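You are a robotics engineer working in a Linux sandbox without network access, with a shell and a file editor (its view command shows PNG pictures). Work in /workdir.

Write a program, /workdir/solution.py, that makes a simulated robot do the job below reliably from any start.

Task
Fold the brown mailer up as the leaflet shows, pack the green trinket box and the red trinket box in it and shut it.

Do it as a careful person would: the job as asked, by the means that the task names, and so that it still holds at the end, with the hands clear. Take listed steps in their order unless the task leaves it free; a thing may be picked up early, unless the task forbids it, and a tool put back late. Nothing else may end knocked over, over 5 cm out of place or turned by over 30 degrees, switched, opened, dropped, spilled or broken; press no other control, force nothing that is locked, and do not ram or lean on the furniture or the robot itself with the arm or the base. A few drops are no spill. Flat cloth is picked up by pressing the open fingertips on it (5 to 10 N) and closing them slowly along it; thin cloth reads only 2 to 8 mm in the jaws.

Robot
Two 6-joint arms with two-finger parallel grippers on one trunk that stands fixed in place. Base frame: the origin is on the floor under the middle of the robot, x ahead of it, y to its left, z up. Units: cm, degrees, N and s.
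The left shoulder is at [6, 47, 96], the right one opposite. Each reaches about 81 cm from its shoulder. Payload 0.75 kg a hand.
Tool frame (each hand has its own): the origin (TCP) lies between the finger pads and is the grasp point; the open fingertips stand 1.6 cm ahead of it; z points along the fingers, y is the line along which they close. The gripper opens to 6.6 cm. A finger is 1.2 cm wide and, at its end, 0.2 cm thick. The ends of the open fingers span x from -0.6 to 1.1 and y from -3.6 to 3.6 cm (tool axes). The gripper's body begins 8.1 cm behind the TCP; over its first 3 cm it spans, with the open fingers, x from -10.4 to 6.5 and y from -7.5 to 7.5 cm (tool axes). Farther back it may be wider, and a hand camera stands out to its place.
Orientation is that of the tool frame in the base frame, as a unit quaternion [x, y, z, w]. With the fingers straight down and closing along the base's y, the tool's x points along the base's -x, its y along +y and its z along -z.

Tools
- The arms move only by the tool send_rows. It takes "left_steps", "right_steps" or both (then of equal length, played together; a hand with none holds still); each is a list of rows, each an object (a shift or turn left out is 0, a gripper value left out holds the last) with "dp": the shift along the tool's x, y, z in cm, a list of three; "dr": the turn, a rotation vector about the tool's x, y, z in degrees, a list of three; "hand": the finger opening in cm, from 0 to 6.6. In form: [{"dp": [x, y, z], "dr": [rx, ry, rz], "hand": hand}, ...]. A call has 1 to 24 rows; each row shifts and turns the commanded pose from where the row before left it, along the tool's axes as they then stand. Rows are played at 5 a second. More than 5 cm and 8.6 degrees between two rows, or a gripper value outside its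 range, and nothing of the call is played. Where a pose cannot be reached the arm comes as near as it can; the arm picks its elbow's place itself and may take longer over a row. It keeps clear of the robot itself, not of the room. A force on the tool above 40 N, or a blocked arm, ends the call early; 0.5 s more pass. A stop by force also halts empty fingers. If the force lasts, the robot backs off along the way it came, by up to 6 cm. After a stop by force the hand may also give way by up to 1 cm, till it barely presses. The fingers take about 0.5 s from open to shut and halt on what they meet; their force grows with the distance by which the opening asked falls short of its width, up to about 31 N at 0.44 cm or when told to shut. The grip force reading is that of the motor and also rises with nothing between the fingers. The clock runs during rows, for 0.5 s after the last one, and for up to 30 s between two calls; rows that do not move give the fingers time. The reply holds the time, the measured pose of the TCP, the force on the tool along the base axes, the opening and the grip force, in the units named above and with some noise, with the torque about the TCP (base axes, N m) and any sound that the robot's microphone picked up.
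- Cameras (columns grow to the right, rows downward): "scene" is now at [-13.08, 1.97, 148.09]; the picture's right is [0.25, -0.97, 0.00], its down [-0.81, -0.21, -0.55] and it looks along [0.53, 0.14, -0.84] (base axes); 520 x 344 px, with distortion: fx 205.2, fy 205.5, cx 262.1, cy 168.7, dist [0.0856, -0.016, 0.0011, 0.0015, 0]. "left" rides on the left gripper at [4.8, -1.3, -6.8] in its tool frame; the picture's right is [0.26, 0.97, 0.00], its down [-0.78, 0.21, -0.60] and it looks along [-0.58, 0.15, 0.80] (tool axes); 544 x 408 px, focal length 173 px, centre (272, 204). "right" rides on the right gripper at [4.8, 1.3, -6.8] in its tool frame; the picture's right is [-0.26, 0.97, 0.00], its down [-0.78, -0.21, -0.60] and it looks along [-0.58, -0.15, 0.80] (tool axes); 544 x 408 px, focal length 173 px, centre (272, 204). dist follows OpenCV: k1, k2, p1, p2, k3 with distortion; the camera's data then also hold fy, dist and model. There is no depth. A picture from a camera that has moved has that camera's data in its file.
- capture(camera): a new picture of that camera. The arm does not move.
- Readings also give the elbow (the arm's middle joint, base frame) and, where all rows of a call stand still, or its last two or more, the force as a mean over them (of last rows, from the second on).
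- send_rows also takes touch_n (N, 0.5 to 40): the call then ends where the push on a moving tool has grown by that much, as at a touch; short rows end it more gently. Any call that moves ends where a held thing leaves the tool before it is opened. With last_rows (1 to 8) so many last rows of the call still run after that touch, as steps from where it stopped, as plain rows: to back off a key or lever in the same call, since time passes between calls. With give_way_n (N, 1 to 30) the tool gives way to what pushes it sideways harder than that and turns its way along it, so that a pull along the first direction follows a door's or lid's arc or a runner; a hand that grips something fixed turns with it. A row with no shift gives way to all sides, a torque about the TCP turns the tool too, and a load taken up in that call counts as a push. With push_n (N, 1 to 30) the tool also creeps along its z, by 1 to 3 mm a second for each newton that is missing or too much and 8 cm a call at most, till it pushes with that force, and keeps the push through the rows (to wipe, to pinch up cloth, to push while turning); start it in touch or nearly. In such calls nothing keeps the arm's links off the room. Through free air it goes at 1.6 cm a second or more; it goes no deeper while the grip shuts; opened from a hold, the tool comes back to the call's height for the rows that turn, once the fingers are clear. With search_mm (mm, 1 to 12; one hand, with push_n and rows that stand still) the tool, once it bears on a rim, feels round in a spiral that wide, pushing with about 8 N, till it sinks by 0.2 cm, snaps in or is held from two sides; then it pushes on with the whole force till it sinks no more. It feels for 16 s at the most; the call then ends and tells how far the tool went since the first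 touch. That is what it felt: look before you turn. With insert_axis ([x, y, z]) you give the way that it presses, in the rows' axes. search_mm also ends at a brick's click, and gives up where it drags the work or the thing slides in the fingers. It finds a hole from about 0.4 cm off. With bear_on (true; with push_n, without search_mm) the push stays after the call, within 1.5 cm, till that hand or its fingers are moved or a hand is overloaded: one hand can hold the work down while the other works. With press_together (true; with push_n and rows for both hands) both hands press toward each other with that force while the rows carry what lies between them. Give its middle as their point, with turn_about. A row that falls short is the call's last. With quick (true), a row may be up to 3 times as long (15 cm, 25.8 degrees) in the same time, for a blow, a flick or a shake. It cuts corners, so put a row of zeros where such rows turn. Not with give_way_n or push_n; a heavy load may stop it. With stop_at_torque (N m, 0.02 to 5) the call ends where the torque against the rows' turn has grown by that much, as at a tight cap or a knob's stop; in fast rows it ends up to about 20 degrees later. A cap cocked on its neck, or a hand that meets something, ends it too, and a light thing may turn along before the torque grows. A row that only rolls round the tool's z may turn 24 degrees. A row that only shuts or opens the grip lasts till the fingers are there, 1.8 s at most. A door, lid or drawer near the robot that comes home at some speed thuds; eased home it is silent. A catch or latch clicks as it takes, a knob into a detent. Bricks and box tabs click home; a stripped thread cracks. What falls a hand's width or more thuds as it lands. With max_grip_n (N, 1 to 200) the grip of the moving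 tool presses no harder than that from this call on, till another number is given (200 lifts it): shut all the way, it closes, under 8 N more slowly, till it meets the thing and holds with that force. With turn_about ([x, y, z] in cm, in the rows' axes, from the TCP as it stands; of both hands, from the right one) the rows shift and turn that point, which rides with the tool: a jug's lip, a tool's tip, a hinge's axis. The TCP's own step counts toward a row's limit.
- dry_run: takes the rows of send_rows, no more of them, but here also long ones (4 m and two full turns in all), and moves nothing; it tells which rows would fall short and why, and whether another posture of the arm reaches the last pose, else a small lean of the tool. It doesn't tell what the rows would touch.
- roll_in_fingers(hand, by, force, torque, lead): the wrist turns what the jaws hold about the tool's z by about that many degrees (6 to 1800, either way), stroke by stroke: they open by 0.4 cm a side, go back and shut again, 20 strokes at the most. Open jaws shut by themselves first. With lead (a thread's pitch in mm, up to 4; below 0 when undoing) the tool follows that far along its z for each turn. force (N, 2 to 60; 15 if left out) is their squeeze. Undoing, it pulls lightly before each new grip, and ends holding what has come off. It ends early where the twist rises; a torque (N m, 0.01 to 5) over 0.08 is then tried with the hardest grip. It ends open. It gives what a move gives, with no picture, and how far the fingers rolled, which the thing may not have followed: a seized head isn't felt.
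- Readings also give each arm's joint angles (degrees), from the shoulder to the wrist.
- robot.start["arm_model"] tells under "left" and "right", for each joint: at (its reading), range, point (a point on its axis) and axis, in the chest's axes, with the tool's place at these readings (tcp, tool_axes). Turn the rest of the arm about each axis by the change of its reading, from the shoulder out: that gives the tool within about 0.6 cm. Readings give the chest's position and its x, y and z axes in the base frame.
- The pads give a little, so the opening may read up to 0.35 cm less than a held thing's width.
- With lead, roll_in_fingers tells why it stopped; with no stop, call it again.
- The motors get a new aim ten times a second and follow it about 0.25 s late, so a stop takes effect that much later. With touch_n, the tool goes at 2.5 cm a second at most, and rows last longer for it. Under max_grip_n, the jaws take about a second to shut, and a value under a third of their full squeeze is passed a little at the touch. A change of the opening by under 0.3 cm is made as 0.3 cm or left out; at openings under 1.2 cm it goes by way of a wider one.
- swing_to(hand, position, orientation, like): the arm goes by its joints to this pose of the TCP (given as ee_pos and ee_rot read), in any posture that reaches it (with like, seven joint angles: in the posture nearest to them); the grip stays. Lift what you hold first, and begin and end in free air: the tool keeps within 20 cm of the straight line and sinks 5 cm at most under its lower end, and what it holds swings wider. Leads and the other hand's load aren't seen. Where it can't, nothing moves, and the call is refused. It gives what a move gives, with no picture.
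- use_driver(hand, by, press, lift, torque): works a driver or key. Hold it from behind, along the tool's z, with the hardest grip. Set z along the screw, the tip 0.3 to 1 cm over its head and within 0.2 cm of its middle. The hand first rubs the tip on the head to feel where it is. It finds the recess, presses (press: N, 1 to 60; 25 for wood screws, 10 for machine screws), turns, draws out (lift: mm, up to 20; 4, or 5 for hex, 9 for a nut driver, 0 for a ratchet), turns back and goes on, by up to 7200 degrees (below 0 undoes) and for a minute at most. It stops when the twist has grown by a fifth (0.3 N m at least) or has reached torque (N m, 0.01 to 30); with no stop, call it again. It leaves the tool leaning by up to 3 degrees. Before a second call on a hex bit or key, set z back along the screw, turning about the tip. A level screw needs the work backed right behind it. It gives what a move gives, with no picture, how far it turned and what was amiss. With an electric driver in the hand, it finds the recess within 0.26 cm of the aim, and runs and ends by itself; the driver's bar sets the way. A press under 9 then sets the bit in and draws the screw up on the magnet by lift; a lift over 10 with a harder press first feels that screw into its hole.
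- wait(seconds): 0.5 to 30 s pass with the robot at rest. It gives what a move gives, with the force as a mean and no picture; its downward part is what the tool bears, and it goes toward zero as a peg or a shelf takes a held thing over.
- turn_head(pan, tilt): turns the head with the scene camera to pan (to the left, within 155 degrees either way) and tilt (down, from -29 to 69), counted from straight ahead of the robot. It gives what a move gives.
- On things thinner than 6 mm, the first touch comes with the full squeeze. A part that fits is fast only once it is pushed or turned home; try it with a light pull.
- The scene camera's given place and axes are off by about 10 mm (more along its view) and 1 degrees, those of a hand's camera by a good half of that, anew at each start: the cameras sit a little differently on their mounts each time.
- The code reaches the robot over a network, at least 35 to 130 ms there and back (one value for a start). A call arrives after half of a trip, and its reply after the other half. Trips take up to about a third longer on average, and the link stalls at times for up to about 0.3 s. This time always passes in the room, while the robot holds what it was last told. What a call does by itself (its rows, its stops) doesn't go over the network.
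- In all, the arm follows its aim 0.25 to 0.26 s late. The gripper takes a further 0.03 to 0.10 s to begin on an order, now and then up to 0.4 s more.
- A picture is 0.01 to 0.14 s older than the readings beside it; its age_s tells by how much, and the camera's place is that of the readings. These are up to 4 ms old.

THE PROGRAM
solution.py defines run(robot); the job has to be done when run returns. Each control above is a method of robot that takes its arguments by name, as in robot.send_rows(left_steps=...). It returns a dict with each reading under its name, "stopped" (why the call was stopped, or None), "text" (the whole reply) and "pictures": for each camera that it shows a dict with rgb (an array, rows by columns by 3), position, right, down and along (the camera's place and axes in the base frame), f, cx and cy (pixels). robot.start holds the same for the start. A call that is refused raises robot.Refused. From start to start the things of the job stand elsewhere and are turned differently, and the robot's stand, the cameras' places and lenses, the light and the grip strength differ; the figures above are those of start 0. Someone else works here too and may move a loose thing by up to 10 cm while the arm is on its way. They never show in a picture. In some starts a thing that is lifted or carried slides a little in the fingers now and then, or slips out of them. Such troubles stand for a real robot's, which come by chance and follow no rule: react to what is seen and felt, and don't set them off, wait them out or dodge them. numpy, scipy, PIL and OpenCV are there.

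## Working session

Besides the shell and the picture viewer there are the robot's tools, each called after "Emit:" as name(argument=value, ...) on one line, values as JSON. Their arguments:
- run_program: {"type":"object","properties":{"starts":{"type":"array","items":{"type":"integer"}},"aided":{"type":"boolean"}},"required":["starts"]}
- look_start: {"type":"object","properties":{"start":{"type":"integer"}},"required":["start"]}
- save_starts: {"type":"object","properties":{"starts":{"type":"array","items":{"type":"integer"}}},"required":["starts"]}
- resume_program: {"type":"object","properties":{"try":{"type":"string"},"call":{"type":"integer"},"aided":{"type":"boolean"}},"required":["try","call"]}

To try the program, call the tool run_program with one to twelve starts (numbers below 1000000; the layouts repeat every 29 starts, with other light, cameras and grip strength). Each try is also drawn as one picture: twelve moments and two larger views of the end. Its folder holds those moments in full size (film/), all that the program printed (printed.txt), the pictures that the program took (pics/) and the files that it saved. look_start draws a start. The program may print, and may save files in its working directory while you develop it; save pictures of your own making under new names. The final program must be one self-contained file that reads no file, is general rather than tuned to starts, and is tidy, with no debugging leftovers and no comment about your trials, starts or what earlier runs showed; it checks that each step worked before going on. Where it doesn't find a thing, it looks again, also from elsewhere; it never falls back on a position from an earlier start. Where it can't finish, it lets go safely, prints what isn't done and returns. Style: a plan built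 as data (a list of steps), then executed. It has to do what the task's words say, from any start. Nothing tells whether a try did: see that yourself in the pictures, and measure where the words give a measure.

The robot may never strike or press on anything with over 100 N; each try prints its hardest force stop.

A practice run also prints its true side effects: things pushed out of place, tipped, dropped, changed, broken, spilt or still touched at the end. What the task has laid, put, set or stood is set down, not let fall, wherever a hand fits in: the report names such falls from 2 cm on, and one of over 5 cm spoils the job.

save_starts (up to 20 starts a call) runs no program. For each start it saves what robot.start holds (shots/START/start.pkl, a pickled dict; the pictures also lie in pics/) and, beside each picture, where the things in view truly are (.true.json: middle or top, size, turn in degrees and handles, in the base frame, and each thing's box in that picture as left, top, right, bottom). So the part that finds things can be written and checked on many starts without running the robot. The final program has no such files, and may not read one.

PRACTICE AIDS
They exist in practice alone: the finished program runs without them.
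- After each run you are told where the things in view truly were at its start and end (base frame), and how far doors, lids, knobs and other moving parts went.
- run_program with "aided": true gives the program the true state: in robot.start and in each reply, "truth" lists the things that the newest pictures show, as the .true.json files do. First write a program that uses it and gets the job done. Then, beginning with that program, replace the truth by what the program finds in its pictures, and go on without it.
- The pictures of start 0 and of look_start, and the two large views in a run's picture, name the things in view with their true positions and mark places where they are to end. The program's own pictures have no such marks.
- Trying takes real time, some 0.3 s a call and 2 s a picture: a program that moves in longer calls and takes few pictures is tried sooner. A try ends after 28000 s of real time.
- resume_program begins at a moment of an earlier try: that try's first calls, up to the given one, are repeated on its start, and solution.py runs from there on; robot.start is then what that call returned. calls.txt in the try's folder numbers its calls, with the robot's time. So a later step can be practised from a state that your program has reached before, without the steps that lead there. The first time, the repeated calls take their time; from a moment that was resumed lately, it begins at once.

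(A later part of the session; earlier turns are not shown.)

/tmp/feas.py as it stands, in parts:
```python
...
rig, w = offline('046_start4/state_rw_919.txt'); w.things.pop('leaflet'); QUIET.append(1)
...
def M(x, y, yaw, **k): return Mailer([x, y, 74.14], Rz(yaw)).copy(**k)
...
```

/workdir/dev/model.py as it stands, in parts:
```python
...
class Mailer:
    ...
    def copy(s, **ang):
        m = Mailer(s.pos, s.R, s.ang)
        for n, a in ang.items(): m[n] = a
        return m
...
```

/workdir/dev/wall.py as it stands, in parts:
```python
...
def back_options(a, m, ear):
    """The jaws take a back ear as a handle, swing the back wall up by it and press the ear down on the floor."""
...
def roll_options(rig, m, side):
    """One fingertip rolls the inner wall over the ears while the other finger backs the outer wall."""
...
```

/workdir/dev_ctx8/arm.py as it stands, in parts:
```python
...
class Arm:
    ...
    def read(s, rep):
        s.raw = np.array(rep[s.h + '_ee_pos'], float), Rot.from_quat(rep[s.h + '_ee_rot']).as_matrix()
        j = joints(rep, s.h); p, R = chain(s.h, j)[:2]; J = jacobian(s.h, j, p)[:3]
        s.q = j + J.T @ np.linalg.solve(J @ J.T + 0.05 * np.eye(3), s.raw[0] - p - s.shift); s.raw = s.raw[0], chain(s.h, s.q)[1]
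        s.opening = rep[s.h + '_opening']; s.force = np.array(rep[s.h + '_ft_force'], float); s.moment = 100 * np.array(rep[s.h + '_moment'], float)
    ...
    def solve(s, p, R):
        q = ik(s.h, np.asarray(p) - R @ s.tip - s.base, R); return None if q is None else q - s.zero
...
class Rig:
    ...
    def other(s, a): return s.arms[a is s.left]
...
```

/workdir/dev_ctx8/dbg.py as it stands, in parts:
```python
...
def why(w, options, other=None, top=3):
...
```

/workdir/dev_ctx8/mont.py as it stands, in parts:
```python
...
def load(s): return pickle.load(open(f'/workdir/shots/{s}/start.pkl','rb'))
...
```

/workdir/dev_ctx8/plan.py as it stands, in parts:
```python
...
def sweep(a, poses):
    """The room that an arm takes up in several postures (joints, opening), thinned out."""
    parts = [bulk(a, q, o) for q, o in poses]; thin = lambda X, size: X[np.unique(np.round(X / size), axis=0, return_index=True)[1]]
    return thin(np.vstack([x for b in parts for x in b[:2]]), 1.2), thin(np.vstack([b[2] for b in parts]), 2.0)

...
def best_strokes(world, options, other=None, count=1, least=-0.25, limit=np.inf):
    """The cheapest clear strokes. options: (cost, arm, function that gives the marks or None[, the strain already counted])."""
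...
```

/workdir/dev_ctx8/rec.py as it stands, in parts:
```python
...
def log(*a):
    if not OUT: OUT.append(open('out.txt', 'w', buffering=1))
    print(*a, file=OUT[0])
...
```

```bash
cd /workdir/dev; sed -n 46,70p nip.py; for f in lift pack lid; do echo "#### $f"; cat $f.py; done
```

```text
    for k, y in enumerate(spots):
        f = m.at('floor', *((y, behind - crease) if name == 'F' else (sx * (crease - behind), y)), THICK / 2)
        for a in rig.arms:
            for side in (0, 8, -8, 16, -16, 24, -24):
                for flip in (1, -1):
                    yield 0.1 * k + (side / 14) ** 2, a, lambda f=f, R=rot(side * d) @ frame(-UP, y=flip * d): make(f, R)
def make_room(rig, w, a, marks):
    """Take the other arm away if it stands in the way of these marks."""
    b = rig.other(a); taken = sweep(a, [(a.solve(k.p, k.R), k.opening) for k in marks])
    if w.room(b, b.q, b.opening, cloud_of(w.m), (), taken) < 3: stand_by(rig, w, b)
def stand_by(rig, w, a):
    p = np.array([31, 46 * -SIGN[a.h] - 6, 103.0]); travel(rig, w, a, a.solve(p, stance(a.h, p, 5, 0, 0)), a.opening)
def choose(w, options, what):
    found = best_strokes(w, list(options), limit=9)
    if not found: raise Trouble('no room to ' + what)
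    cost, a, marks, gap = found[0]; choose.cost = cost; QUIET or log('plan', what, a.h, 'cost %.2f gap %.2f' % (cost, gap), 'z', marks[1].R[:, 2] @ w.m.R, 'x', marks[1].R[:, 0] @ w.m.R)
    return a, marks
def nip(rig, w, name, behind, over=False):
    m = w.m; a, marks = choose(w, nip_options(rig, m, name, behind, [(2.5, 125), (1.0, 150)] if over else []), 'nip ' + name); make_room(rig, w, a, marks)
    d = m.R[:, 1] if name == 'F' else m.R[:, 0] * (1 if name[0] == 'l' else -1); e = np.cross(UP, d); k = marks[1]; R, o = k.R, k.opening; f = k.p + toe(R, d, o); flat = m[name] < 12
    M = CREASE[name[-1]] * 25; go_to(rig, w, a, marks[0])
    if flat: R = rot(-2.5 * e) @ R; stand(rig, a, f, d, R, o, 18)
    else:
        rig.move(a, [on_toe(f + 0.7 * UP, d, R, o)], speed=1.2); rig.settle(a); rig.move(a, [on_toe(f - 0.1 * UP, d, R, o, 18)], speed=0.3); trace(rig, a, 'land')
    for _ in range(2):
#### lift

EDGES = {'F': (5.65, 5.32, (-2.6, 2.6, -5.0), 10), 'be': (8.0, 5.35, (7.9,), 6), 'i': (14.3, 5.27, (0.0,), 7)}
def inward(m, name): return m.R[:, 1] if name == 'F' else m.R[:, 0] * (1 if name[0] == 'l' else -1)
def bending_force(m, s, names, point):
    """The force at a point that holds these creases in the shape s."""
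    _, _, axes, pivots = s.frames(); arms = np.array([np.cross(axes[IDX[n]], point - pivots[IDX[n]]) for n in names])
    need = np.array([moment(n, s[n], m[n]) for n in names]); return np.linalg.solve(arms.T @ arms + 1.0 * np.eye(3), arms.T @ need)
def lift_options(rig, m, name, top):
    """The inner face of a finger takes a flap by its edge and carries it round to the angle top."""
    crease, reach, spots, squeeze = EDGES[name if name == 'F' else name[1:]]; sx = -1 if name[0] == 'l' else 1; side = name[0]
    d = inward(m, name); spot = lambda r, y: (y, -crease - r) if name == 'F' else (sx * (crease + r), y); flat = lying(m, name)
    if name[-1] == 'i':
        hinges = side + 'o', side + 't', name; steps = (2, 3), (5, 8), (9, 13), (14, 21), (20, 30), (27, 36), (35, 41), (46, 46), (58, 51), (70, 56), (82, 62)
        shapes = [curled(m, side, o, max(u, m[name] + m[side + 't'])) for o, u in steps if m[side + 'o'] < o <= (35 if flat else top)]
    else:
        hinges = name,; angles = (5, 11, 18, 27, 38) if flat else [t for t in (20, 30, 42, 55, 70, 85, 100, 115, 130, 143, 155) if t < top - 4] + [top]
        shapes = [m.copy(**{name: t}) for t in angles if t > m[name] + 2]
    def make(R, y):
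        finger = -np.sign(R[:, 1] @ d); edge = m.at(name, *spot(reach, y), -THICK / 2); lap = 0 if flat else min(1.3, edge[2] - TABLE_Z - 0.15)
        grab = lambda s: s.at(name, *spot(reach, y), -THICK / 2) + lap * R[:, 2] / -R[2, 2] + 0.095 * lap * d
        start = grab(m) - 0.5 * d - hook_point(R, d, 6.0 if flat else 3.6); start[2] += (TABLE_Z - edge[2]) * flat; touch = (*hinges, 'table')
        marks = [Mark(start - 0.3 * d - 2.5 * R[:, 2], R, 6.0 if flat else 3.6, m), Mark(start, R, 6.0 if flat else 3.6, m, touch)]; off = hook_point(R, d, 3.6)
        for s in shapes:
            slope = sum(s[n] for n in hinges); radius = reach - lap - (1.7 - lap) * ramp(slope, 75, 115); along = unit(s.at(name, *spot(0, y)) - s.at(name, *spot(1, y)))
            p = bearing(s, name, *spot(radius, y), R, 3.6, finger)[0] if slope > 68 and not flat else grab(s) - off
            force = bending_force(m, s, hinges, s.at(name, *spot(reach if slope < 68 else radius, y)))
            marks.append(Mark(p, R, 3.6, s, touch, wrench(force + along * max(0, squeeze - force @ d) * (ramp(slope, 75, 30) if flat else ramp(slope, 70, 10)), off)))
        return marks
    for k, y in enumerate(spots):
        for a in rig.arms:
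            for lean in (0, 5, -5, 10, -10) if flat else (0, 10, -10, 20, -20):
                for flip in (1, -1): yield 0.2 * k + (lean / (8 if flat else 20)) ** 2, a, lambda R=hook_axes(d, 5.5 if flat else 12, lean, flip), y=y: make(R, y)
def lying(m, name):
    crease, reach = EDGES[name if name == 'F' else name[1:]][:2]
    return m.at(name, *((3, -crease - reach) if name == 'F' else ((crease + reach) * (-1 if name[0] == 'l' else 1), 7.9 * (name[-1] == 'e'))))[2] < TABLE_Z + 1.1
def plan_lift(rig, w, name, top):
    m = w.m; sx = -1 if name[0] == 'l' else 1
    if name == 'F': holds = holds_for(m, [(0.05 * abs(x - 3) + 0.1 * abs(y), x, y) for x in (1, 4, 6.5) for y in (-1, 1.5)])
    elif name[-1] == 'e': holds = holds_for(m, [(0.05 * x + 0.1 * (8 - y), -sx * x, y) for x in (1, 4, 6.5) for y in (8, 4)])
    elif m['lr'[sx < 0] + 'i'] > 80: holds = holds_for(m, [(0.1 * abs(y), -sx * 7.9, y) for y in (0, -2)] + [(0.3, -sx * x, -0.5) for x in (0, 3)])
    else: holds = holds_for(m, [(0.1 * (x + 3), -sx * x, y) for x in (-1, 1, 3) for y in (-1.5, 0.5)], [(0.6 + 0.1 * x, -sx * x) for x in (2.2, 4)])
    return plan_pair(rig, w, lift_options(rig, m, name, top), holds, 'lift ' + name)
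def pry(rig, a, b, marks, d, squeeze):
    """The gripper's own force limit keeps the finger against the card's edge while the arm lifts it."""
    k = marks[1]; rig.move(a, [(k.p + 0.6 * UP, k.R)], speed=1.0); rig.settle(a); rig.move(a, [(k.p - 0.35 * UP, k.R, None, -UP)], speed=0.3); trace(rig, a, 'land')
    rise = min(0.2, (a.pose()[0] - k.p) @ UP) * UP; rig.press(a, 0 * UP, 0, max_grip_n=1.5); brace(rig, b, squeeze * d)
    rig.press(a, squeeze * d, 0, max_grip_n=squeeze / 2); trace(rig, a, 'squeeze'); shift = rise + ((a.pose()[0] - k.p) @ d + 0.7) * d
    for k in marks[2:]:
        if a.opening < 1.6: break
        rig.move(a, [(k.p + shift, k.R, None, k.load)], speed=0.4); trace(rig, a, 'pry', True)
    brace(rig, b, 0 * d); withdraw(rig, a, -0.8 * d, -0.8 * d + 3 * UP, opening=5.0)
def lift(rig, w, name, top):
    m = w.m; a, marks, hold, _ = plan_lift(rig, w, name, top); b = rig.other(a); make_room(rig, w, b, hold); d = inward(m, name)
    hold_down(rig, w, b, hold, 22); trace(rig, b, 'hold'); go_to(rig, w, a, marks[0])
    if lying(m, name): pry(rig, a, b, marks, d, EDGES[name if name == 'F' else name[1:]][3])
    else:
        rig.move(a, [marks[1]], speed=1.0); rig.settle(a); k = marks[1]; first = Mark(k.p + 0.55 * d, k.R, k.opening, m, (), marks[2].load * [1, 1, 0, 0, 0, 0])
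        follow(rig, a, [first] + marks[2:], most=5, holder=b)
        back = [k for k in marks[-2:1:-1] if k.m[name[0] + 'o' if name[-1] == 'i' else name] > set_by(top) - 14]
        follow(rig, a, [Mark(k.p, k.R, k.opening, k.m, (), k.load * ramp(-i, 1 - len(back), 1)) for i, k in enumerate(back)], each=9, speed=1.5, holder=b)
        withdraw(rig, a, -1.0 * d, -1.0 * d + 5 * UP)
    let_go(rig, b, hold); look(rig, w, a)
#### pack

def grasp_axes(yaw, side, forward, flip):
    return Rz(yaw) @ rot([0, side, 0]) @ rot([forward, 0, 0]) @ frame(-UP, y=[flip, 0, 0])
def pack_options(rig, w, name, slot):
    """Take a trinket box across its short side and stand it on the mailer's floor, at x = slot."""
    m = w.m; centre, axes, half = w.things[name]; yaw = math.degrees(math.atan2(axes[1, 0], axes[0, 0])); others = [n for n in ('green', 'red') if n in w.things]
    def make(heading, side, forward, flip, twist):
        R = grasp_axes(heading, side, forward, flip); ahead = 0.025 * forward; p = centre + Rz(heading)[:, 1] * ahead + (half[2] - 1.25) * UP
        S = grasp_axes(m.yaw + twist, 0, forward, flip); to = m.at('floor', slot, 0.4, THICK / 2 + 2 * half[2] - 1.25) + Rz(m.yaw + twist)[:, 1] * ahead
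        return [Mark(p - 1.0 * R[:, 2] + 2.5 * UP, R, 6.6, m), Mark(p, R, 6.6, m, (name, 'board')), Mark(p + 5 * UP, R, 4.4, m, (name,)),
                Mark(to + 7.5 * UP - 1.5 * m.R[:, 1], S, 4.4, m), Mark(to + 4 * UP - 0.4 * m.R[:, 1], S, 4.4, m, ('li', 'ri', 'lt', 'rt')), Mark(to, S, 5.2, m, ('floor', 'li', 'ri', 'lt', 'rt', *others))]
    for a in rig.arms:
        for skew in (0, 12, -12, 22, -22):
            for side in (0, 7, -7, 13, -13):
                for forward in (0, 10, 20, 28, 35):
                    for turn in (0, 180):
                        for flip in (1, -1):
                            cost = (skew / 20) ** 2 + (side / 11) ** 2 + (forward / 35) ** 2
                            if reach_cost(a, centre, grasp_axes(yaw + turn + skew, side, forward, flip)) < 3:
                                yield cost, a, lambda x=(yaw + turn + skew, side, forward, flip, 0): make(*x)
def pack(rig, w, name, slot):
    a, marks = choose(w, pack_options(rig, w, name, slot), 'pack ' + name); make_room(rig, w, a, marks); centre, axes, half = w.things[name]
    go_to(rig, w, a, marks[0]); rig.move(a, [marks[1]], speed=1.0); rig.settle(a, 0.2, 2); rig.grip(a, 0, max_grip_n=18); trace(rig, a, 'grip', True)
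    del w.things[name]; k = marks[1]; rig.move(a, [(marks[2].p, marks[2].R)], speed=1.2); trace(rig, a, 'up', True)
    S = marks[-1].R; a.held = S.T @ (w.m.at('floor', slot, 0.4, THICK / 2 + half[2]) - marks[-1].p), S.T @ w.m.R, half
    travel(rig, w, a, a.solve(marks[3].p, S), None); rig.settle(a); a.held = None; trace(rig, a, 'over', True); rig.view(a, tag='t')
    rig.move(a, [(marks[4].p, S), (marks[5].p + 0.7 * UP, S)], speed=1.0); rig.settle(a); rig.move(a, [(marks[5].p, S, None, -3 * UP)], speed=0.3); trace(rig, a, 'down', True)
    withdraw(rig, a, opening=5.2); rig.grip(a, 5.2); trace(rig, a, 'open', True); rig.move(a, [(k.p, S) for k in marks[4:2:-1]], speed=1.5); look(rig, w, a); true_things(w)
    log({n: (fmt((c - w.m.pos) @ w.m.R), round(math.degrees(math.atan2(A[1, 0], A[0, 0])) - w.m.yaw)) for n, (c, A, _) in w.things.items() if n in ('green', 'red')})
#### lid

def wing_options(rig, m, wing, top):
    """The shut fingers take a wing round by its outer face, leaning away from it."""
    sx = -1 if wing[0] == 'l' else 1; rest = m[wing]; angles = np.linspace(rest, top, math.ceil((top - rest) / 18) + 1); shapes = [m.copy(**{wing: t}) for t in angles]
    normals = [s.frames()[0][IDX[wing]][:, 2] for s in shapes]; spot = sx * 10.6, 18.9
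    def make(base, follow):
        marks = []
        for t, s, n in zip(angles, shapes, normals):
            R = rot(follow * ramp(t, 0, 170) * np.cross(n, UP)) @ base; p, push = bearing(s, wing, *spot, R)
            marks.append(Mark(p, R, 0, s, (wing, 'L') if t > 150 else (wing,), push * moment(wing, t, rest) / 3.4))
        k = marks[0]; start = k.p - 0.8 * normals[0]
        return [Mark(start - 3.5 * k.R[:, 2], k.R, 0, m), Mark(start, k.R, 0, m)] + marks
    for lean, R in attitudes((0, 14, 28, 42), 30):
        for a in rig.arms if max(-R[:, 2] @ n for n in normals) < 0.45 else ():
            e = max(reach_cost(a, s.at(wing, *spot), R) for s in (shapes[0], shapes[-1]))
            for follow in (18, 32) if e < 3 else (): yield (lean / 60) ** 2 + follow / 100 + e, a, lambda x=(R, follow): make(*x), e
def lid_holds(a, m, cloud, spots):
    """The jaws reach over the tuck flap, take the upright lid and press it down."""
    A = m.frames()[0][IDX['L']]
    def make(x, R):
        p = m.at('L', x, 20.6); return [Mark(p - 7.5 * R[:, 2], R, 2.6, m, alone=True), Mark(p, R, 2.6, m, ('L', 'T'), alone=True), Mark(p, R, 0.3, cloud, ('L', 'T'))]
    for cost, x in spots:
        for side in (0, 15, -15, 28, -28):
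            for flip in (1, -1): yield cost + (side / 40) ** 2, a, lambda x=x, R=A @ rot([0, 0, side]) @ frame([0, -1, 0], y=[0, 0, flip]): make(x, R)
def fold_wing(rig, w, wing, top=172):
    m = w.m; sx = -1 if wing[0] == 'l' else 1
    a, marks, hold, _ = plan_pair(rig, w, wing_options(rig, m, wing, top), lambda b, marks: list(lid_holds(b, m, joined([k.m for k in marks]), [(0.08 * x, -sx * x) for x in (0, 2, 4)])), 'fold ' + wing)
    b = rig.other(a); make_room(rig, w, b, hold); hold_down(rig, w, b, hold, 12); trace(rig, b, 'hold', True); truth_update(rig, w, False)
    marks = plan_beside(rig, w, a, wing_options(rig, w.m, wing, top), 'fold ' + wing)
    go_to(rig, w, a, marks[0]); rig.move(a, [marks[1]], speed=1.5); follow(rig, a, marks[2:], most=5, holder=b); trace(rig, b, 'hold')
    back = [k for k in marks[-2:1:-1] if k.m[wing] > set_by(top) - 25]
    follow(rig, a, [Mark(k.p, k.R, 0, k.m, (), k.load * ramp(-i, 1 - len(back), 1)) for i, k in enumerate(back)], each=9, speed=1.5, holder=b)
    withdraw(rig, a, -5 * a.pose()[1][:, 2]); withdraw(rig, b, opening=2.6); rig.grip(b, 2.6); withdraw(rig, b, -8 * b.pose()[1][:, 2]); look(rig, w, a)

def tuck_options(rig, m):
    """The jaws take the tuck flap of the upright lid and bend it forward, then the lid a little."""
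    shapes = [m.copy(L=max(l, m['L']), T=max(t, m['T'])) for l, t in ((0, 0), (5, 11), (8, 24), (8, 39), (8, 54), (8, 69), (8, 82), (19, 69), (31, 55), (43, 42), (30, 38), (17, 36))]
    def make(x, side, flip):
        marks = []
        for i, s in enumerate(shapes):
            R = s.frames()[0][IDX['T']] @ rot([0, 0, side]) @ frame([0, -1, 0], y=[0, 0, flip]); p = s.at('T', x, 23.9); rest = m if i < 7 else m.copy(T=36, L=17 if i > 9 else m['L'])
            need = [moment(n, s[n], rest[n]) for n in 'LT']; _, y, z = (s.at('T', x, 21.91) - s.at('L', x, 10.94)) @ m.R; down = 8 * ramp(s['L'], 60, 5)
            force = m.R @ [0, (need[1] - need[0] - down * y) / z, -down]; twist = need[1] - np.cross(p - s.at('T', x, 21.91), force) @ m.R[:, 0]
            marks.append(Mark(p, R, 0.3, s, ('T',), wrench(force, moment=twist * m.R[:, 0])))
        k = marks[0]; return [Mark(k.p - 5 * k.R[:, 2], k.R, 2.6, m), Mark(k.p, k.R, 2.6, m, ('T',))] + marks + [Mark(marks[-1].p - 5 * marks[-1].R[:, 2], marks[-1].R, 2.6, shapes[-1])]
    for a in rig.arms:
        for x in (0, 3, -3):
            for side in (0, 10, -10, 20, -20, 35, -35, 50, -50, 60, -60):
                for flip in (1, -1): yield 0.1 * abs(x) + (side / 50) ** 2, a, lambda v=(x, side, flip): make(*v)
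def fold_tuck(rig, w):
    a, marks = choose(w, tuck_options(rig, w.m), 'fold T'); make_room(rig, w, a, marks)
    go_to(rig, w, a, marks[0]); rig.move(a, [marks[1]], speed=1.2); rig.settle(a); rig.grip(a, 0, max_grip_n=200); trace(rig, a, 'grip', True)
    for k in marks[2:]: k.opening = None
    follow(rig, a, marks[2:-1], most=0.01); withdraw(rig, a, opening=2.6); rig.grip(a, 2.6); withdraw(rig, a, -5.5 * a.pose()[1][:, 2]); look(rig, w, a)

TUCK_SPOT, LID_SPOT = 25.1, 13.2
def steering_force(m, s, anchor=0.0):
    """The force of a fingertip on the tuck flap that holds it and the lid in the shape s, while another presses on the lid."""
    _, _, axes, pivots = s.frames(); arms = np.array([np.cross(axes[IDX[n]], s.at('T', 0, TUCK_SPOT) - pivots[IDX[n]]) for n in 'LT'])
    need = np.array([moment(n, s[n], m[n]) for n in 'LT']) - [(LID_SPOT - 10.94) * anchor, 0]
    return np.linalg.solve(arms.T @ arms + 0.05 * np.eye(3), arms.T @ need)
def closing_shapes(m):
    """The lid comes down under a force that is straight down; then the flap is turned in. With each shape, the anchor's force."""
    first = []
    for lid in np.linspace(m['L'], max(45, m['L'] + 3), 6)[1:]:
        tries = [m.copy(L=lid, T=t) for t in np.arange(m['T'], 100, 2)]; first.append(min(tries, key=lambda s: abs(steering_force(m, s) @ (m.R[:, 1] + 0.08 * UP))))
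    l0, t0 = first[-1]['L'], first[-1]['T']
    return [m] + first, [(m.copy(L=max(l, l0), T=max(t, t0)), f) for l, t, f in ((0, 0, 2), (47, 72, 4), (50, 85, 5), (53, 97, 6), (57, 107, 7), (62, 111, 7), (67, 111, 7), (72, 109, 8))]
def closing_options(rig, m):
    """One fingertip on the tuck flap steers both it and the lid till the flap is behind the front wall."""
    first, second = closing_shapes(m); shapes = [(s, 0) for s in first] + second[1:]
    def make(side, spin, lean, last):
        marks = []
        for s, anchor in shapes:
            R = m.R @ rot([lean + (last - lean) * ramp(s['L'] + s['T'], 80, 170), 0, 0]) @ rot([0, side, 0]) @ frame(-UP, y=[1, 0, 0]) @ Rz(spin)
            marks.append(Mark(bearing(s, 'T', 0, TUCK_SPOT, R)[0], R, 0, s, ('T', 'F') if s['L'] > 65 else ('T',), steering_force(m, s, anchor)))
        k = marks[0]; start = k.p + 1.0 * UP
        return [Mark(start - 3 * k.R[:, 2], k.R, 0, m), Mark(start, k.R, 0, m)] + marks
    for a in rig.arms:
        for side in (0, 15, -15, 28, -28, 40, -40):
            for spin in range(0, 360, 45):
                for lean, last in ((0, 45), (0, 35), (10, 45)): yield (side / 45) ** 2 + (45 - last) / 30 + lean / 30, a, lambda v=(side, spin, lean, last): make(*v)
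def anchor_options(b, m):
    """The other hand's shut fingers bear on the lid near its crease, against that push."""
    shapes = closing_shapes(m)[1]
    def make(x, R):
        out = []
        for s, force in shapes:
            A = s.frames()[0][IDX['L']]; out.append(Mark(bearing(s, 'L', x, LID_SPOT, R)[0], R, 0, s, ('L', 'B'), force * (A[:, 2] + 0.2 * ramp(s['T'], 60, 85) * A[:, 1])))
        k = out[0]; start = k.p - 0.8 * unit(k.load)
        return [Mark(start - 2.5 * R[:, 2], R, 0, k.m), Mark(start, R, 0, k.m)] + out
    for x in (0, 2, -2):
        for lean, R in attitudes((0, 14, 28, 42), 45):
            e = reach_cost(b, shapes[0][0].at('L', x, LID_SPOT), R)
            if e < 3 and R[:, 2] @ m.R[:, 1] < 0.15: yield 0.15 * abs(x) + (lean / 45) ** 2 + e, b, lambda x=x, R=R: make(x, R), e
def shut_lid(rig, w):
    m = w.m; n = 7; a, marks, hold, _ = plan_pair(rig, w, closing_options(rig, m), lambda b, marks: list(anchor_options(b, m)), 'shut the lid', first=n); b = rig.other(a); make_room(rig, w, a, marks)
    log([(round(k.m['L']), round(k.m['T']), fmt(k.load @ m.R)) for k in marks[2:]])
    go_to(rig, w, a, marks[0]); rig.move(a, [marks[1]], speed=1.5); rig.settle(a); extra = follow(rig, a, marks[2:n + 1], most=1.5); checkpoint(rig, m, 'half')
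    w.m = marks[n].m; go_to(rig, w, b, hold[0]); rig.move(b, [hold[1]], speed=1.5); rig.settle(b); rig.move(b, [hold[2]], speed=0.4); trace(rig, b, 'anchor', True); checkpoint(rig, m, 'anchor')
    follow(rig, a, marks[n + 1:], most=3, extra=extra, holder=b, beside=hold[3:]); trace(rig, b, 'anchor'); rig.view(a, tag='t'); checkpoint(rig, m, 'in')
    p, R = a.pose(); a.goal = a.q.copy(); away = -1.5 * m.R[:, 1] + 0.5 * UP
    rig.play({a: rig.rows(a, [(p + away, R), (p + away - 4 * R[:, 2], R)], 1.0), b: [(b.goal, None, -9 * UP)]}); trace(rig, a, 'away', True)
    s = m.copy(L=90, T=90); rig.move(b, [(bearing(s, 'L', 0, LID_SPOT, hold[0].R)[0] * [0, 0, 1] + b.pose()[0] * [1, 1, 0], hold[0].R, None, -20 * UP)], speed=0.2); trace(rig, b, 'press', True)
    withdraw(rig, b, 4 * UP); look(rig, w, a)
```

```bash
cd /workdir/dev; for f in rec dbg setup common lib util; do echo "#### $f"; cat $f.py; done; cat ../mk.py; cat /tmp/feas.py; cat /tmp/grid.py; ps aux | grep grid | head
```

```text
#### rec

import pickle
np.set_printoptions(precision=2, suppress=True, linewidth=200)
LOG = []; OUT = []
def log(*a):
    if not OUT: OUT.append(open('out.txt', 'w', buffering=1))
    print(*a, file=OUT[0])
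HEARD = []
def record(rig, rep, tag):
    HEARD.extend(l for l in rep.get('text', '').split('\n') if any(x in l.lower() for x in ('sound', 'hear', 'click', 'thud')))
    LOG.append((tag, {k: v for k, v in rep.items() if k != 'text'}, {a.h: {k: (v.copy() if hasattr(v, 'copy') else v) for k, v in a.__dict__.items()} for a in rig.arms} | ({'m': (WORLD[0].m.pos.tolist(), WORLD[0].m.R.tolist(), WORLD[0].m.ang.tolist())} if WORLD else {})))
def save_log(): pickle.dump(LOG, open('log.pkl', 'wb'))
SHORT = {'front wall': 'F', 'back wall': 'B', 'lid': 'L', 'tuck flap': 'T'}
for _s in ('left', 'right'):
    for _n, _a in [('front ear', 'fe'), ('back ear', 'be'), ('outer wall', 'o'), ('wall top', 't'), ('inner wall', 'i'), ('lid wing', 'w')]:
        SHORT[_s + ' ' + _n] = _s[0] + _a
def truth_now(): return LOG[-1][1].get('truth', [])
SEEN = {}
def angles(full=False):
    T = {t['name'].replace('brown mailer', '').strip() or 'floor': t for t in truth_now()}
    new = {SHORT[n]: t['now'] for n, t in sorted(T.items()) if n in SHORT and abs(t['now'] - (0 if full else SEEN.get(SHORT[n], 0))) > 1.4}; SEEN.update(new)
    s = ' '.join('%s=%.0f' % x for x in new.items())
    if 'floor' in T:
        f = T['floor']; x = np.r_[f['centre'][:2], f['yaw'] / 8, f['tilt'] / 8]
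        if full or abs(x - SEEN.get('floor', 0)).max() > 0.12: SEEN['floor'] = x; s += ' |%s %.0f' % (fmt(f['centre'][:2]), f['yaw']) + (' t%d' % f['tilt'] if f['tilt'] else '')
    return s
def fmt(v, k=1): return ' '.join('%.*f' % (k, round(x, k) + 0.0) for x in v)
def show(rig, a, m, tag=''):
    p, R = a.pose(); g, G = a.pose(a.goal); o = m.pos * [1, 1, 0] + TABLE_Z * UP
    log('%s %s%d [%s] e[%s] F[%s] o%.1f g%.0f' % (tag, a.h[0], BASE[0] + len(LOG) - 1, fmt((p - o) @ m.R), fmt((p - g) @ m.R * 10, 0), fmt(a.force @ m.R, 0), a.opening, rig.last[a.h + '_grip_force']), angles(), *HEARD); HEARD.clear()
def trace(rig, a, tag='', shoot=False):
    if shoot or TRACE: rig.picture('scene')
    show(rig, a, WORLD[0].m, tag)
TRACE = []
#### dbg

def overlay(v, m, k=2):
    im = cv2.resize(v.rgb, None, fx=k, fy=k, interpolation=cv2.INTER_CUBIC)
    ix, u, n, behind = outline(v, m.frames())
    for p, bh in zip(u, behind): cv2.circle(im, tuple(np.round((p + .5) * k - .5).astype(int).tolist()), 1, (0, 0, 255) if bh else (255, 0, 0), -1)
    return im
def true_mailer(truth, m=None):
    T = {t['name'].replace('brown mailer', '').strip() or 'floor': t for t in truth}
    m = Mailer([0, 0, 0], np.eye(3)) if m is None else m.copy()
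    if 'floor' in T: m.pos = np.r_[T['floor']['centre'][:2], TABLE_Z + THICK / 2]; m.R = Rz(T['floor']['yaw'])
    for n, t in T.items():
        if n in SHORT: m[SHORT[n]] = t['now']
    if 'floor' in T and T['floor']['tilt'] == 0:
        fl = [(np.array(t['centre'][:2]), n) for n, t in T.items() if n in SHORT and not np.any(abs(m.ang[LINEAGE[IDX[SHORT[n]]]]) > 1)]
        if len(fl) > 3:
            CEN = dict(F=(0, -8.3), B=(0, 8.3), L=(0, 16.44), T=(0, 24.2), rfe=(10.46, -8.17), rbe=(10.46, 8.17), ro=(11, 0), rt=(13.98, 0), ri=(16.9, 0), rw=(9.13, 16.55))
            CEN.update({'l' + k[1:]: (-x, y) for k, (x, y) in list(CEN.items()) if k[0] == 'r'})
            A = np.array([complex(*CEN[SHORT[n]]) for p, n in fl] + [0]); B = np.array([complex(*p) for p, n in fl] + [complex(*m.pos[:2])])
            r = ((B - B.mean()) * np.conj(A - A.mean())).sum(); r /= abs(r); c = B.mean() - r * A.mean()
            m.pos[:2] = c.real, c.imag; m.R = Rz(np.degrees(np.angle(r)))
    return m
def leaflet_box(a, b):
    a, b = np.r_[a, TABLE_Z], np.r_[b, TABLE_Z]; x = unit(b - a); back = np.cross(UP, x); up = back * sind(30) + UP * cosd(30); n = np.cross(x, up)
    return (a + b) / 2 + up * 16 - n * 8, np.column_stack([x, up, n]), np.array([21.5, 16, 8])
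def true_things(world):
    T = {t['name']: t for t in truth_now()}
    for n in ('green', 'red'):
        t = T.get(n + ' trinket box')
        if t: world.things[n] = np.array(t['centre']), Rz(t['yaw']), np.array(t['size']) / 2
def fake_rig(run, call=0):
    class Robot: start = pickle.load(open(rundir(run) + '/log.pkl', 'rb'))[call][1]
    return Rig(Robot)
def logged_views(run, tag=None):
    """Hand-camera views of a run, rebuilt offline: (call, view, truth)."""
    out = []
    for i, (t, rep, arms) in enumerate(pickle.load(open(rundir(run) + '/log.pkl', 'rb'))):
        if 'left_ee_pos' in rep or (tag is not None and t != tag): continue
        for h, pic in rep.get('pictures', {}).items():
            if h == 'scene': continue
            a = Arm(h); a.__dict__.update(arms[h]); out.append((i, Rig.view(None, a, pic), rep.get('truth'))); out[-1][1].tag = t
    return out
TRUE0 = []
def truth_update(rig, world, shoot=True):
    """Angles from the truth; the place from how the truth has changed."""
    if shoot: rig.picture('scene')
    t = true_mailer(truth_now(), TRUE0[-1] if TRUE0 else None); m = world.m.copy(); m.ang = t.ang.copy()
    if TRUE0: m.pos = m.pos + t.pos - TRUE0[-1].pos; m.R = t.R @ TRUE0[-1].R.T @ m.R
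    TRUE0.append(t); world.m = m
    return m
def why(w, options, other=None, top=3):
    out = []; fails = {}
    for cost, a, make, *_ in options:
        marks = make(); qs = marks and postures(a, marks)
        if not qs:
            for i, k in enumerate(marks or []):
                q = a.solve(k.p, k.R); bad = 'far' if q is None else ','.join('q%d' % j for j in range(6) if not LIMITS[j, 0] <= q[j] <= LIMITS[j, 1])
                if bad: fails[a.h[0] + str(i) + bad] = fails.get(a.h[0] + str(i) + bad, 0) + 1; break
            continue
        names = ['table'] + (['hand', 'arm'] if other else []) + ['card'] + list(w.things)
        G = [(g, i, n) for i, (k, q) in enumerate(zip(marks, qs)) for n, g in zip(names, w.gaps(a, q, k.opening, cloud_of(k.m), k.touch, other))]
        g, i, n = min(G)
        if n == 'card':
            k = marks[i]; X, own = cloud_of(k.m); f, b = hand_gaps((X - k.p) @ k.R, k.opening); f = np.where([NAMES[j] in k.touch for j in own], 9, f - 0.4); b = b - 0.9
            n = ('finger-' + NAMES[own[f.argmin()]]) if f.min() < b.min() else 'body-' + NAMES[own[b.argmin()]]
        out.append((-min(g, 0.3) * 10 + cost + max(map(strain, qs)), '%s c%.1f s%.1f gap %.2f mark %d %s z[%s] x[%s]' % (a.h, cost, max(map(strain, qs)), g, i, n, fmt(marks[1].R[:, 2] @ w.m.R), fmt(marks[1].R[:, 0] @ w.m.R))))
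    log('  ', len(out), 'reachable;', fails)
    for _, s in sorted(out)[:top]: log('   ', s)
#### setup

def stance(h, p, lean, swing, spin):
    """Tool axes at p: leaning away from the shoulder, swung to the left of that, and spun about the fingers."""
    d = np.asarray(p) - SH[h]
    return Rz(math.degrees(math.atan2(d[1], d[0]))) @ rot([swing, -lean, 0]) @ np.diag([-1.0, 1, -1]) @ Rz(spin)
def park(rig, a):
    p = np.array([33, 30 * -SIGN[a.h], 104.0]); rig.move(a, [(p, stance(a.h, p, 10, 0, 0))], straight=False)
def setup(rig, m):
    for a in rig.arms[::-1]:
        q = a.q.copy(); p, R = chain(a.h, q)[:2]
        if q[0] < 0: q[5] += 20 - q[0]; q[0] = 20
        else: q = ik(a.h, p + [0, 0, 2], R)
        rig.swing(a, q); log('swing', a.h, a.q - q)
    views = []
    for a in rig.arms:
        park(rig, rig.other(a)); s = SIGN[a.h]; shots = []
        for k, (lean, swing, spin, high) in enumerate(((10, 0, 0, 16), (35, -20, 60, 11), (20, 20, 110, 14), (40, 5, 10, 9), (25, 22, -60, 12), (15, -22, -110, 13))):
            for extra in range(0, 45, 5):
                R = stance(a.h, m.pos, lean + extra, s * swing, s * spin); C = R @ a.cam_R
                look = unit(C[:, 2] - 0.45 * C[:, 1]); look = unit(look + np.array([0, 0, -1.0]))
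                p = m.pos + m.R @ [0, 3, 0] - look * (high + 6) / -look[2] - R @ (a.cam_p - TIP)
                p[2] = max(p[2], TABLE_Z + 9); p[0] = max(p[0], 30); p[:2] -= max(0, p[:2] @ [0.7, 0.7] - 44) * np.array([0.7, 0.7]); q = a.solve(p, R)
                if q is not None and q[1] < 64 and q[4] > 18: break
            else: continue
            rig.move(a, [(p, R, (6.6, 4.0)[k % 2])], straight=False); log('free', a.h, a.q - a.goal, a.side); rig.settle(a, 0.3, 1)
            shots.append((a.opening, rig.view(a, tag='cal')))
        find_mount(a, shots)
        for o, v in shots: v.hidden = finger_mask(a, v, o); v.classify()
        views += [v for o, v in shots]
    m, good = calibrate(rig, m, views); log(good)
    return m
def dump_state(rig, m):
    return repr(({a.h: {k: np.asarray(getattr(a, k)).tolist() for k in ('zero', 'base', 'tip', 'cam_p', 'cam_R', 'sag', 'side', 'load', 'goal', 'planted')} | {'cmd': [x.tolist() for x in a.cmd]} for a in rig.arms}, m.pos.tolist(), m.R.tolist(), m.ang.tolist()))
def checkpoint(rig, m, name):
    open('state_%s_%d.txt' % (name, BASE[0] + len(LOG) - 1), 'w').write(dump_state(rig, m))
BASE = [0]
def restore(rig):
    BASE[0], (arms, pos, R, ang) = RESUME
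    for a in rig.arms:
        for k, v in arms[a.h].items(): setattr(a, k, tuple(np.array(x) for x in v) if k == 'cmd' else np.array(v))
    return Mailer(pos, R, ang)
#### common
def look(rig, w, a=None):
    truth_update(rig, w); log('  =>', angles(True))
    if a: rig.view(a, tag='t')
def begin(robot):
    rig = Rig(robot); m = restore(rig); w = World(m); WORLD.append(w); truth_update(rig, w); true_things(w); w.things['leaflet'] = leaflet_box((36.9, 46.2), (75, 28.5))
    return rig, w
def run(robot):
    try: main(*begin(robot))
    finally: save_log()
def offline(state, run=None):
    class Robot: start = load(4)
    rig = Rig(Robot); global RESUME; RESUME = 0, eval(open('/workdir/runs/' + state).read()); m = restore(rig)
    for a in rig.arms: a.q = a.goal.copy()
    w = World(m); w.things['leaflet'] = leaflet_box((36.9, 46.2), (75, 28.5)); return rig, w
#### lib
import sys; sys.path.insert(0,'/workdir/dev')
from util import *
for f in ('base','kin','model','vision','arm','plan','scene','fold','nip','push','wall','lift','pack','lid','rec','dbg','setup','common'): exec(compile(open(f'/workdir/dev/{f}.py').read(),f,'exec'))
OUT.append(sys.stdout)
#### util
import pickle,json,numpy as np,cv2
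from PIL import Image
def load(s): return pickle.load(open(f'/workdir/shots/{s}/start.pkl','rb'))
def truth(s):
    T={}
    for c in ['scene','left','right']:
        for t in json.load(open(f'/workdir/shots/{s}/pics/000_{c}.true.json'))['things']: T[t['name']]=t
    return T
def proj(p,X):
    X=np.asarray(X,float)-p['position']; x=X@p['right'];y=X@p['down'];z=X@p['along']
    z=np.where(z>1e-3,z,1e-3);x=x/z;y=y/z
    if 'dist' in p:
        k1,k2,p1,p2,k3=p['dist']; r=x*x+y*y; f=1+k1*r+k2*r*r+k3*r**3
        f=np.where(r>4,100,f)
        x,y=x*f+2*p1*x*y+p2*(r+2*x*x),y*f+p1*(r+2*y*y)+2*p2*x*y
    return np.stack([p['cx']+p['f']*x,p['cy']+p.get('fy',p['f'])*y],-1)
def top(p,z,x0,x1,y0,y1,s):
    X,Y=np.meshgrid(np.arange(x1,x0,-1/s),np.arange(y1,y0,-1/s),indexing='ij')
    uv=proj(p,np.stack([X,Y,0*X+z],-1)).astype(np.float32)
    return cv2.remap(p['rgb'],uv[...,0],uv[...,1],cv2.INTER_LINEAR)
import glob
def rundir(n): return glob.glob(f'/workdir/runs/{n[0]:03d}_start{n[1]}' if isinstance(n,tuple) else f'/workdir/runs/{int(n):03d}_*')[0]
def tile(ims,cols,scale=1,out='/workdir/view/a.png'):
    h=max(i.shape[0] for i in ims); w=max(i.shape[1] for i in ims)
    rows=(len(ims)+cols-1)//cols; W=np.zeros((rows*h,cols*w,3),np.uint8)
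    for k,i in enumerate(ims): W[k//cols*h:k//cols*h+i.shape[0],k%cols*w:k%cols*w+i.shape[1]]=i[...,:3]
    if scale!=1: W=cv2.resize(W,None,fx=scale,fy=scale,interpolation=cv2.INTER_CUBIC if scale>1 else cv2.INTER_AREA)
    Image.fromarray(W).save(out)
def rpic(f):
    p={k:(np.array(v) if isinstance(v,list) else v) for k,v in json.load(open(f[:-4]+'.json')).items()}; p['rgb']=np.array(Image.open(f).convert('RGB')); p['name']=f.split('/')[-1][:-4]; return p
def pics(n): return [rpic(f) for f in sorted(glob.glob(rundir(n)+'/pics/*.png'))]
def gam(im,g=0.6): return (255*(im/255.)**g).astype(np.uint8)

def shots(n,tag=None):
    out=[];last=None
    for t,rep,cmd in pickle.load(open(rundir(n)+'/log.pkl','rb')):
        if 'left_ee_pos' in rep: last=rep
        for c,p in rep.get('pictures',{}).items():
            if tag is None or t==tag: out.append(dict(p,cam=c,rep=last,tag=t,truth=rep.get('truth')))
    return out
# usage: mk.py RUN CALL  -> runs/RUN/state_x_CALL.txt from the log
import sys
exec(open('/workdir/dev/lib.py').read())
run, call = sys.argv[1], int(sys.argv[2]); d = '/workdir/runs/' + run; L = pickle.load(open(d + '/log.pkl', 'rb'))
import re
src = open(d + '/solution.py').read(); mt = re.search(r'^RESUME = \((\d+),', src, re.M); base = int(mt.group(1)) if mt else 0
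arms = L[call - base][2]; fs = sorted(glob.glob(d + '/state_*.txt'), key=lambda f: abs(int(f[:-4].split('_')[-1]) - call))
mm = arms.get('m') or eval(open(fs[0]).read())[1:]
st = ({h: {k: np.asarray(arms[h][k]).tolist() for k in ('zero', 'base', 'tip', 'cam_p', 'cam_R', 'sag', 'side', 'load', 'goal', 'planted')} | {'cmd': [x.tolist() for x in arms[h]['cmd']]} for h in ('left', 'right')}, *mm)
open(d + '/state_x_%d.txt' % call, 'w').write(repr(st))
exec(open('/workdir/dev/lib.py').read())
import time
rig, w = offline('046_start4/state_rw_919.txt'); w.things.pop('leaflet'); QUIET.append(1)
for a in rig.arms: a.zero = np.zeros(6); a.base = np.zeros(3)
def M(x, y, yaw, **k): return Mailer([x, y, 74.14], Rz(yaw)).copy(**k)
E = dict(F=80, B=42, lbe=88, rbe=90, lfe=90, rfe=90); RW = dict(ro=90, rt=90, ri=90); LW = dict(lo=90, lt=90, li=90); BOX = dict(E, F=90, B=90, **RW, **LW)
def ch(o): choose(w, o, ''); return choose.cost
ST = {'Fpry': ({}, lambda: plan_lift(rig, w, 'F', 160)[3]), 'Fsw': (dict(F=12), lambda: plan_lift(rig, w, 'F', 160)[3]),
      'lbepry': (dict(F=80), lambda: plan_lift(rig, w, 'lbe', 172)[3]), 'lbesw': (dict(F=80, lbe=12), lambda: plan_lift(rig, w, 'lbe', 172)[3]),
      'B': (dict(F=80, lbe=88), lambda: ch([o for a in rig.arms for o in back_options(a, w.m, 'lbe')])),
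      'rbe': (dict(F=80, lbe=88, B=45), lambda: plan_ear(rig, w, 'rbe')[3]), 'rfe': (dict(F=80, lbe=88, B=42, rbe=90, rfe=-25, lfe=-25), lambda: plan_ear(rig, w, 'rfe')[3]),
      'lfe': (dict(E, lfe=-25), lambda: plan_ear(rig, w, 'lfe')[3]),
      'ripry': (E, lambda: plan_lift(rig, w, 'ri', 82)[3]), 'risw': (dict(E, ro=10, rt=12, ri=5), lambda: plan_lift(rig, w, 'ri', 82)[3]),
      'rroll': (dict(E, ro=36, rt=22, ri=5), lambda: plan_roll(rig, w, 'r')[3]),
      'lipry': (dict(E, F=88, B=87, **RW), lambda: plan_lift(rig, w, 'li', 82)[3]), 'lisw': (dict(E, F=88, B=87, **RW, lo=10, lt=12, li=5), lambda: plan_lift(rig, w, 'li', 82)[3]),
      'lroll': (dict(E, F=88, B=87, **RW, lo=36, lt=22, li=5), lambda: plan_roll(rig, w, 'l')[3])}
def cost(name, x, y, yaw):
    w.m = M(x, y, yaw, **ST[name][0])
    try: return ST[name][1]()
    except Trouble: return np.inf
if __name__ == '__main__':
    for n in ST:
        t = time.time(); p = (37, 13, -76) if n in list(ST)[:5] else (37, 3.5, -86); print(n, '%.1f' % cost(n, *p), '%.1fs' % (time.time() - t))
exec(open('/tmp/feas.py').read().split("if __name__")[0])
part=int(sys.argv[1]); out={}
ST['rroll']=(dict(E,F=86,B=30, ro=33, rt=30, ri=5),ST['rroll'][1]); ST['lroll']=(dict(E, F=88, B=87, **RW, lo=36, lt=28, li=5),ST['lroll'][1])
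ST['risw']=(dict(E, ro=5, rt=21, ri=4),ST['risw'][1]); ST['lisw']=(dict(E, F=88, B=87, **RW, lo=2, lt=20, li=5),ST['lisw'][1])
P=[(x,y,yaw) for yaw in (-85,-70,-55,-40,-100) for x in (33,36,39,42) for y in (-2,3,8,13,18)]
for p in P[part::2]:
    for n in ST: out[n,p]=cost(n,*p)
    pickle.dump(out,open('/workdir/dev/grid%d.pkl'%part,'wb'))
agent     6771  0.0  0.0   4320  2648 ?        S    17:33   0:00 grep grid
```

```bash
cd /workdir; cat > /tmp/t1.py <<'E'
exec(open('/tmp/feas.py').read().split("if __name__")[0])
for p in [(37,3.5,-86),(40,5,-80),(42,8,-70)]:
    w.m=M(*p,**dict(E,F=86,B=35, ro=33, rt=30, ri=5)); m=w.m; up=m.copy(B=92,lbe=90)
    log(p,'roll'); why(w,list(roll_options(rig,up,'r')),top=3)
    log('hold'); why(w,list(back_options(rig.left,m,'lbe')),top=3)
    s=best_strokes(w,list(roll_options(rig,up,'r')),count=3)
    for c,a,marks,g in s:
        log('with',a.h,c); why(w,list(back_options(rig.other(a),m,'lbe')),sweep(a,[(a.solve(k.p,k.R),k.opening) for k in marks]),top=2)
E
python3 /tmp/t1.py; cat > /tmp/t2.py <<'E'
exec(open('/workdir/dev/lib.py').read())
L=pickle.load(open('/workdir/dev/lay.pkl','rb'))
print(type(L), L[0].keys() if isinstance(L[0],dict) else L[0])
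E
python3 /tmp/t2.py
```

```text
(37, 3.5, -86) roll
   35 reachable; {'l0far': 72, 'r0q4': 20, 'r0q5': 12, 'r1q4': 2, 'r0q4,q5': 3}
    right c0.5 s0.5 gap 0.87 mark 5 body-L z[-0.3 0.1 -0.9] x[0.0 1.0 0.1]
    right c0.7 s0.8 gap 0.88 mark 12 finger-F z[-0.3 0.2 -0.9] x[0.1 1.0 0.2]
    right c0.5 s0.6 gap 0.25 mark 7 body-L z[-0.3 0.2 -0.9] x[0.1 1.0 0.2]
hold
   20 reachable; {}
    left c0.1 s0.0 gap -0.40 mark 7 finger-lfe z[0.0 -0.1 -1.0] x[0.0 1.0 -0.1]
    left c0.2 s0.0 gap -0.40 mark 7 finger-lfe z[0.0 0.0 -1.0] x[0.0 1.0 0.0]
    left c0.2 s0.0 gap -0.42 mark 7 finger-lfe z[0.0 -0.1 -1.0] x[0.0 1.0 -0.1]
with right 1.0430066675138758
   20 reachable; {}
    left c0.1 s0.0 gap -0.40 mark 7 finger-lfe z[0.0 -0.1 -1.0] x[0.0 1.0 -0.1]
    left c0.2 s0.0 gap -0.40 mark 7 finger-lfe z[0.0 0.0 -1.0] x[0.0 1.0 0.0]
with right 1.4739916433604612
   20 reachable; {}
    left c0.1 s0.0 gap -0.41 mark 7 hand z[0.0 -0.1 -1.0] x[0.0 1.0 -0.1]
    left c0.2 s0.0 gap -0.41 mark 7 hand z[0.0 0.0 -1.0] x[0.0 1.0 0.0]
with right 2.393715085543545
   20 reachable; {}
    left c0.1 s0.0 gap -0.46 mark 7 hand z[0.0 -0.1 -1.0] x[0.0 1.0 -0.1]
    left c0.2 s0.0 gap -0.46 mark 7 hand z[0.0 0.0 -1.0] x[0.0 1.0 0.0]
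with right 2.5448281589292496
   20 reachable; {}
    left c0.1 s0.0 gap -0.41 mark 7 hand z[0.0 -0.1 -1.0] x[0.0 1.0 -0.1]
    left c0.2 s0.0 gap -0.41 mark 7 hand z[0.0 0.0 -1.0] x[0.0 1.0 0.0]
with right 4.124533871739093
   20 reachable; {}
    left c0.1 s0.0 gap -0.40 mark 7 finger-lfe z[0.0 -0.1 -1.0] x[0.0 1.0 -0.1]
    left c0.2 s0.0 gap -0.40 mark 7 finger-lfe z[0.0 0.0 -1.0] x[0.0 1.0 0.0]
(40, 5, -80) roll
   31 reachable; {'l0far': 72, 'r0q5': 20, 'r1q5': 3, 'r1q4': 5, 'r0q4': 11, 'r0q4,q5': 1, 'r0q3,q4': 1}
    right c0.8 s0.8 gap 0.38 mark 6 body-rw z[-0.3 0.3 -0.9] x[0.1 1.0 0.3]
    right c0.7 s0.9 gap 0.78 mark 1 finger-ri z[-0.3 0.3 -0.9] x[0.1 1.0 0.3]
    right c0.9 s1.1 gap 0.27 mark 12 finger-F z[-0.3 0.3 -0.9] x[0.1 1.0 0.3]
hold
   20 reachable; {}
    left c0.1 s0.0 gap -0.40 mark 7 finger-lfe z[0.0 -0.1 -1.0] x[0.0 1.0 -0.1]
    left c0.2 s0.0 gap -0.40 mark 7 finger-lfe z[0.0 0.0 -1.0] x[0.0 1.0 0.0]
    left c0.2 s0.0 gap -0.42 mark 7 finger-lfe z[0.0 -0.1 -1.0] x[0.0 1.0 -0.1]
with right 1.7936027489546298
   20 reachable; {}
    left c0.1 s0.0 gap -0.46 mark 7 hand z[0.0 -0.1 -1.0] x[0.0 1.0 -0.1]
    left c0.2 s0.0 gap -0.46 mark 7 hand z[0.0 0.0 -1.0] x[0.0 1.0 0.0]
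with right 2.615576481961353
   20 reachable; {}
    left c0.1 s0.0 gap -0.46 mark 7 hand z[0.0 -0.1 -1.0] x[0.0 1.0 -0.1]
    left c0.2 s0.0 gap -0.46 mark 6 hand z[0.0 0.0 -1.0] x[0.0 1.0 0.0]
with right 3.2915782540568377
   20 reachable; {}
    left c0.1 s0.0 gap -0.41 mark 7 hand z[0.0 -0.1 -1.0] x[0.0 1.0 -0.1]
    left c0.2 s0.0 gap -0.41 mark 6 hand z[0.0 0.0 -1.0] x[0.0 1.0 0.0]
(42, 8, -70) roll
   27 reachable; {'l0far': 72, 'r0q5': 30, 'r10far': 2, 'r9far': 1, 'r11q1': 2, 'r0q4,q5': 2, 'r1q4': 3, 'r0q4': 2, 'r9q1': 1, 'r2q5': 1, 'r2q4': 1}
    right c1.3 s1.6 gap 0.28 mark 12 body-T z[-0.3 0.5 -0.8] x[-0.2 -0.8 -0.5]
    right c0.9 s0.3 gap -0.11 mark 10 body-T z[-0.4 0.4 -0.8] x[-0.2 -0.9 -0.4]
    right c1.2 s0.3 gap -0.11 mark 10 body-T z[-0.3 0.4 -0.9] x[-0.1 -0.9 -0.4]
hold
   20 reachable; {}
    left c0.1 s0.0 gap -0.40 mark 7 finger-lfe z[0.0 -0.1 -1.0] x[0.0 1.0 -0.1]
    left c0.2 s0.0 gap -0.40 mark 7 finger-lfe z[0.0 0.0 -1.0] x[0.0 1.0 0.0]
    left c0.2 s0.0 gap -0.42 mark 7 finger-lfe z[0.0 -0.1 -1.0] x[0.0 1.0 -0.1]
with right 4.243355944212792
   20 reachable; {}
    left c0.1 s0.0 gap -0.47 mark 7 hand z[0.0 -0.1 -1.0] x[0.0 1.0 -0.1]
    left c0.2 s0.0 gap -0.47 mark 6 hand z[0.0 0.0 -1.0] x[0.0 1.0 0.0]
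with right 4.276480759969804
   20 reachable; {}
    left c0.1 s0.0 gap -0.41 mark 7 hand z[0.0 -0.1 -1.0] x[0.0 1.0 -0.1]
    left c0.2 s0.0 gap -0.41 mark 6 hand z[0.0 0.0 -1.0] x[0.0 1.0 0.0]
with right 4.572446148639038
   20 reachable; {}
    left c0.1 s0.0 gap -0.41 mark 7 hand z[0.0 -0.1 -1.0] x[0.0 1.0 -0.1]
    left c0.2 s0.0 gap -0.41 mark 6 hand z[0.0 0.0 -1.0] x[0.0 1.0 0.0]
<class 'dict'> dict_keys(['m', 'table', 'leaflet', 'T', 'edge'])
```

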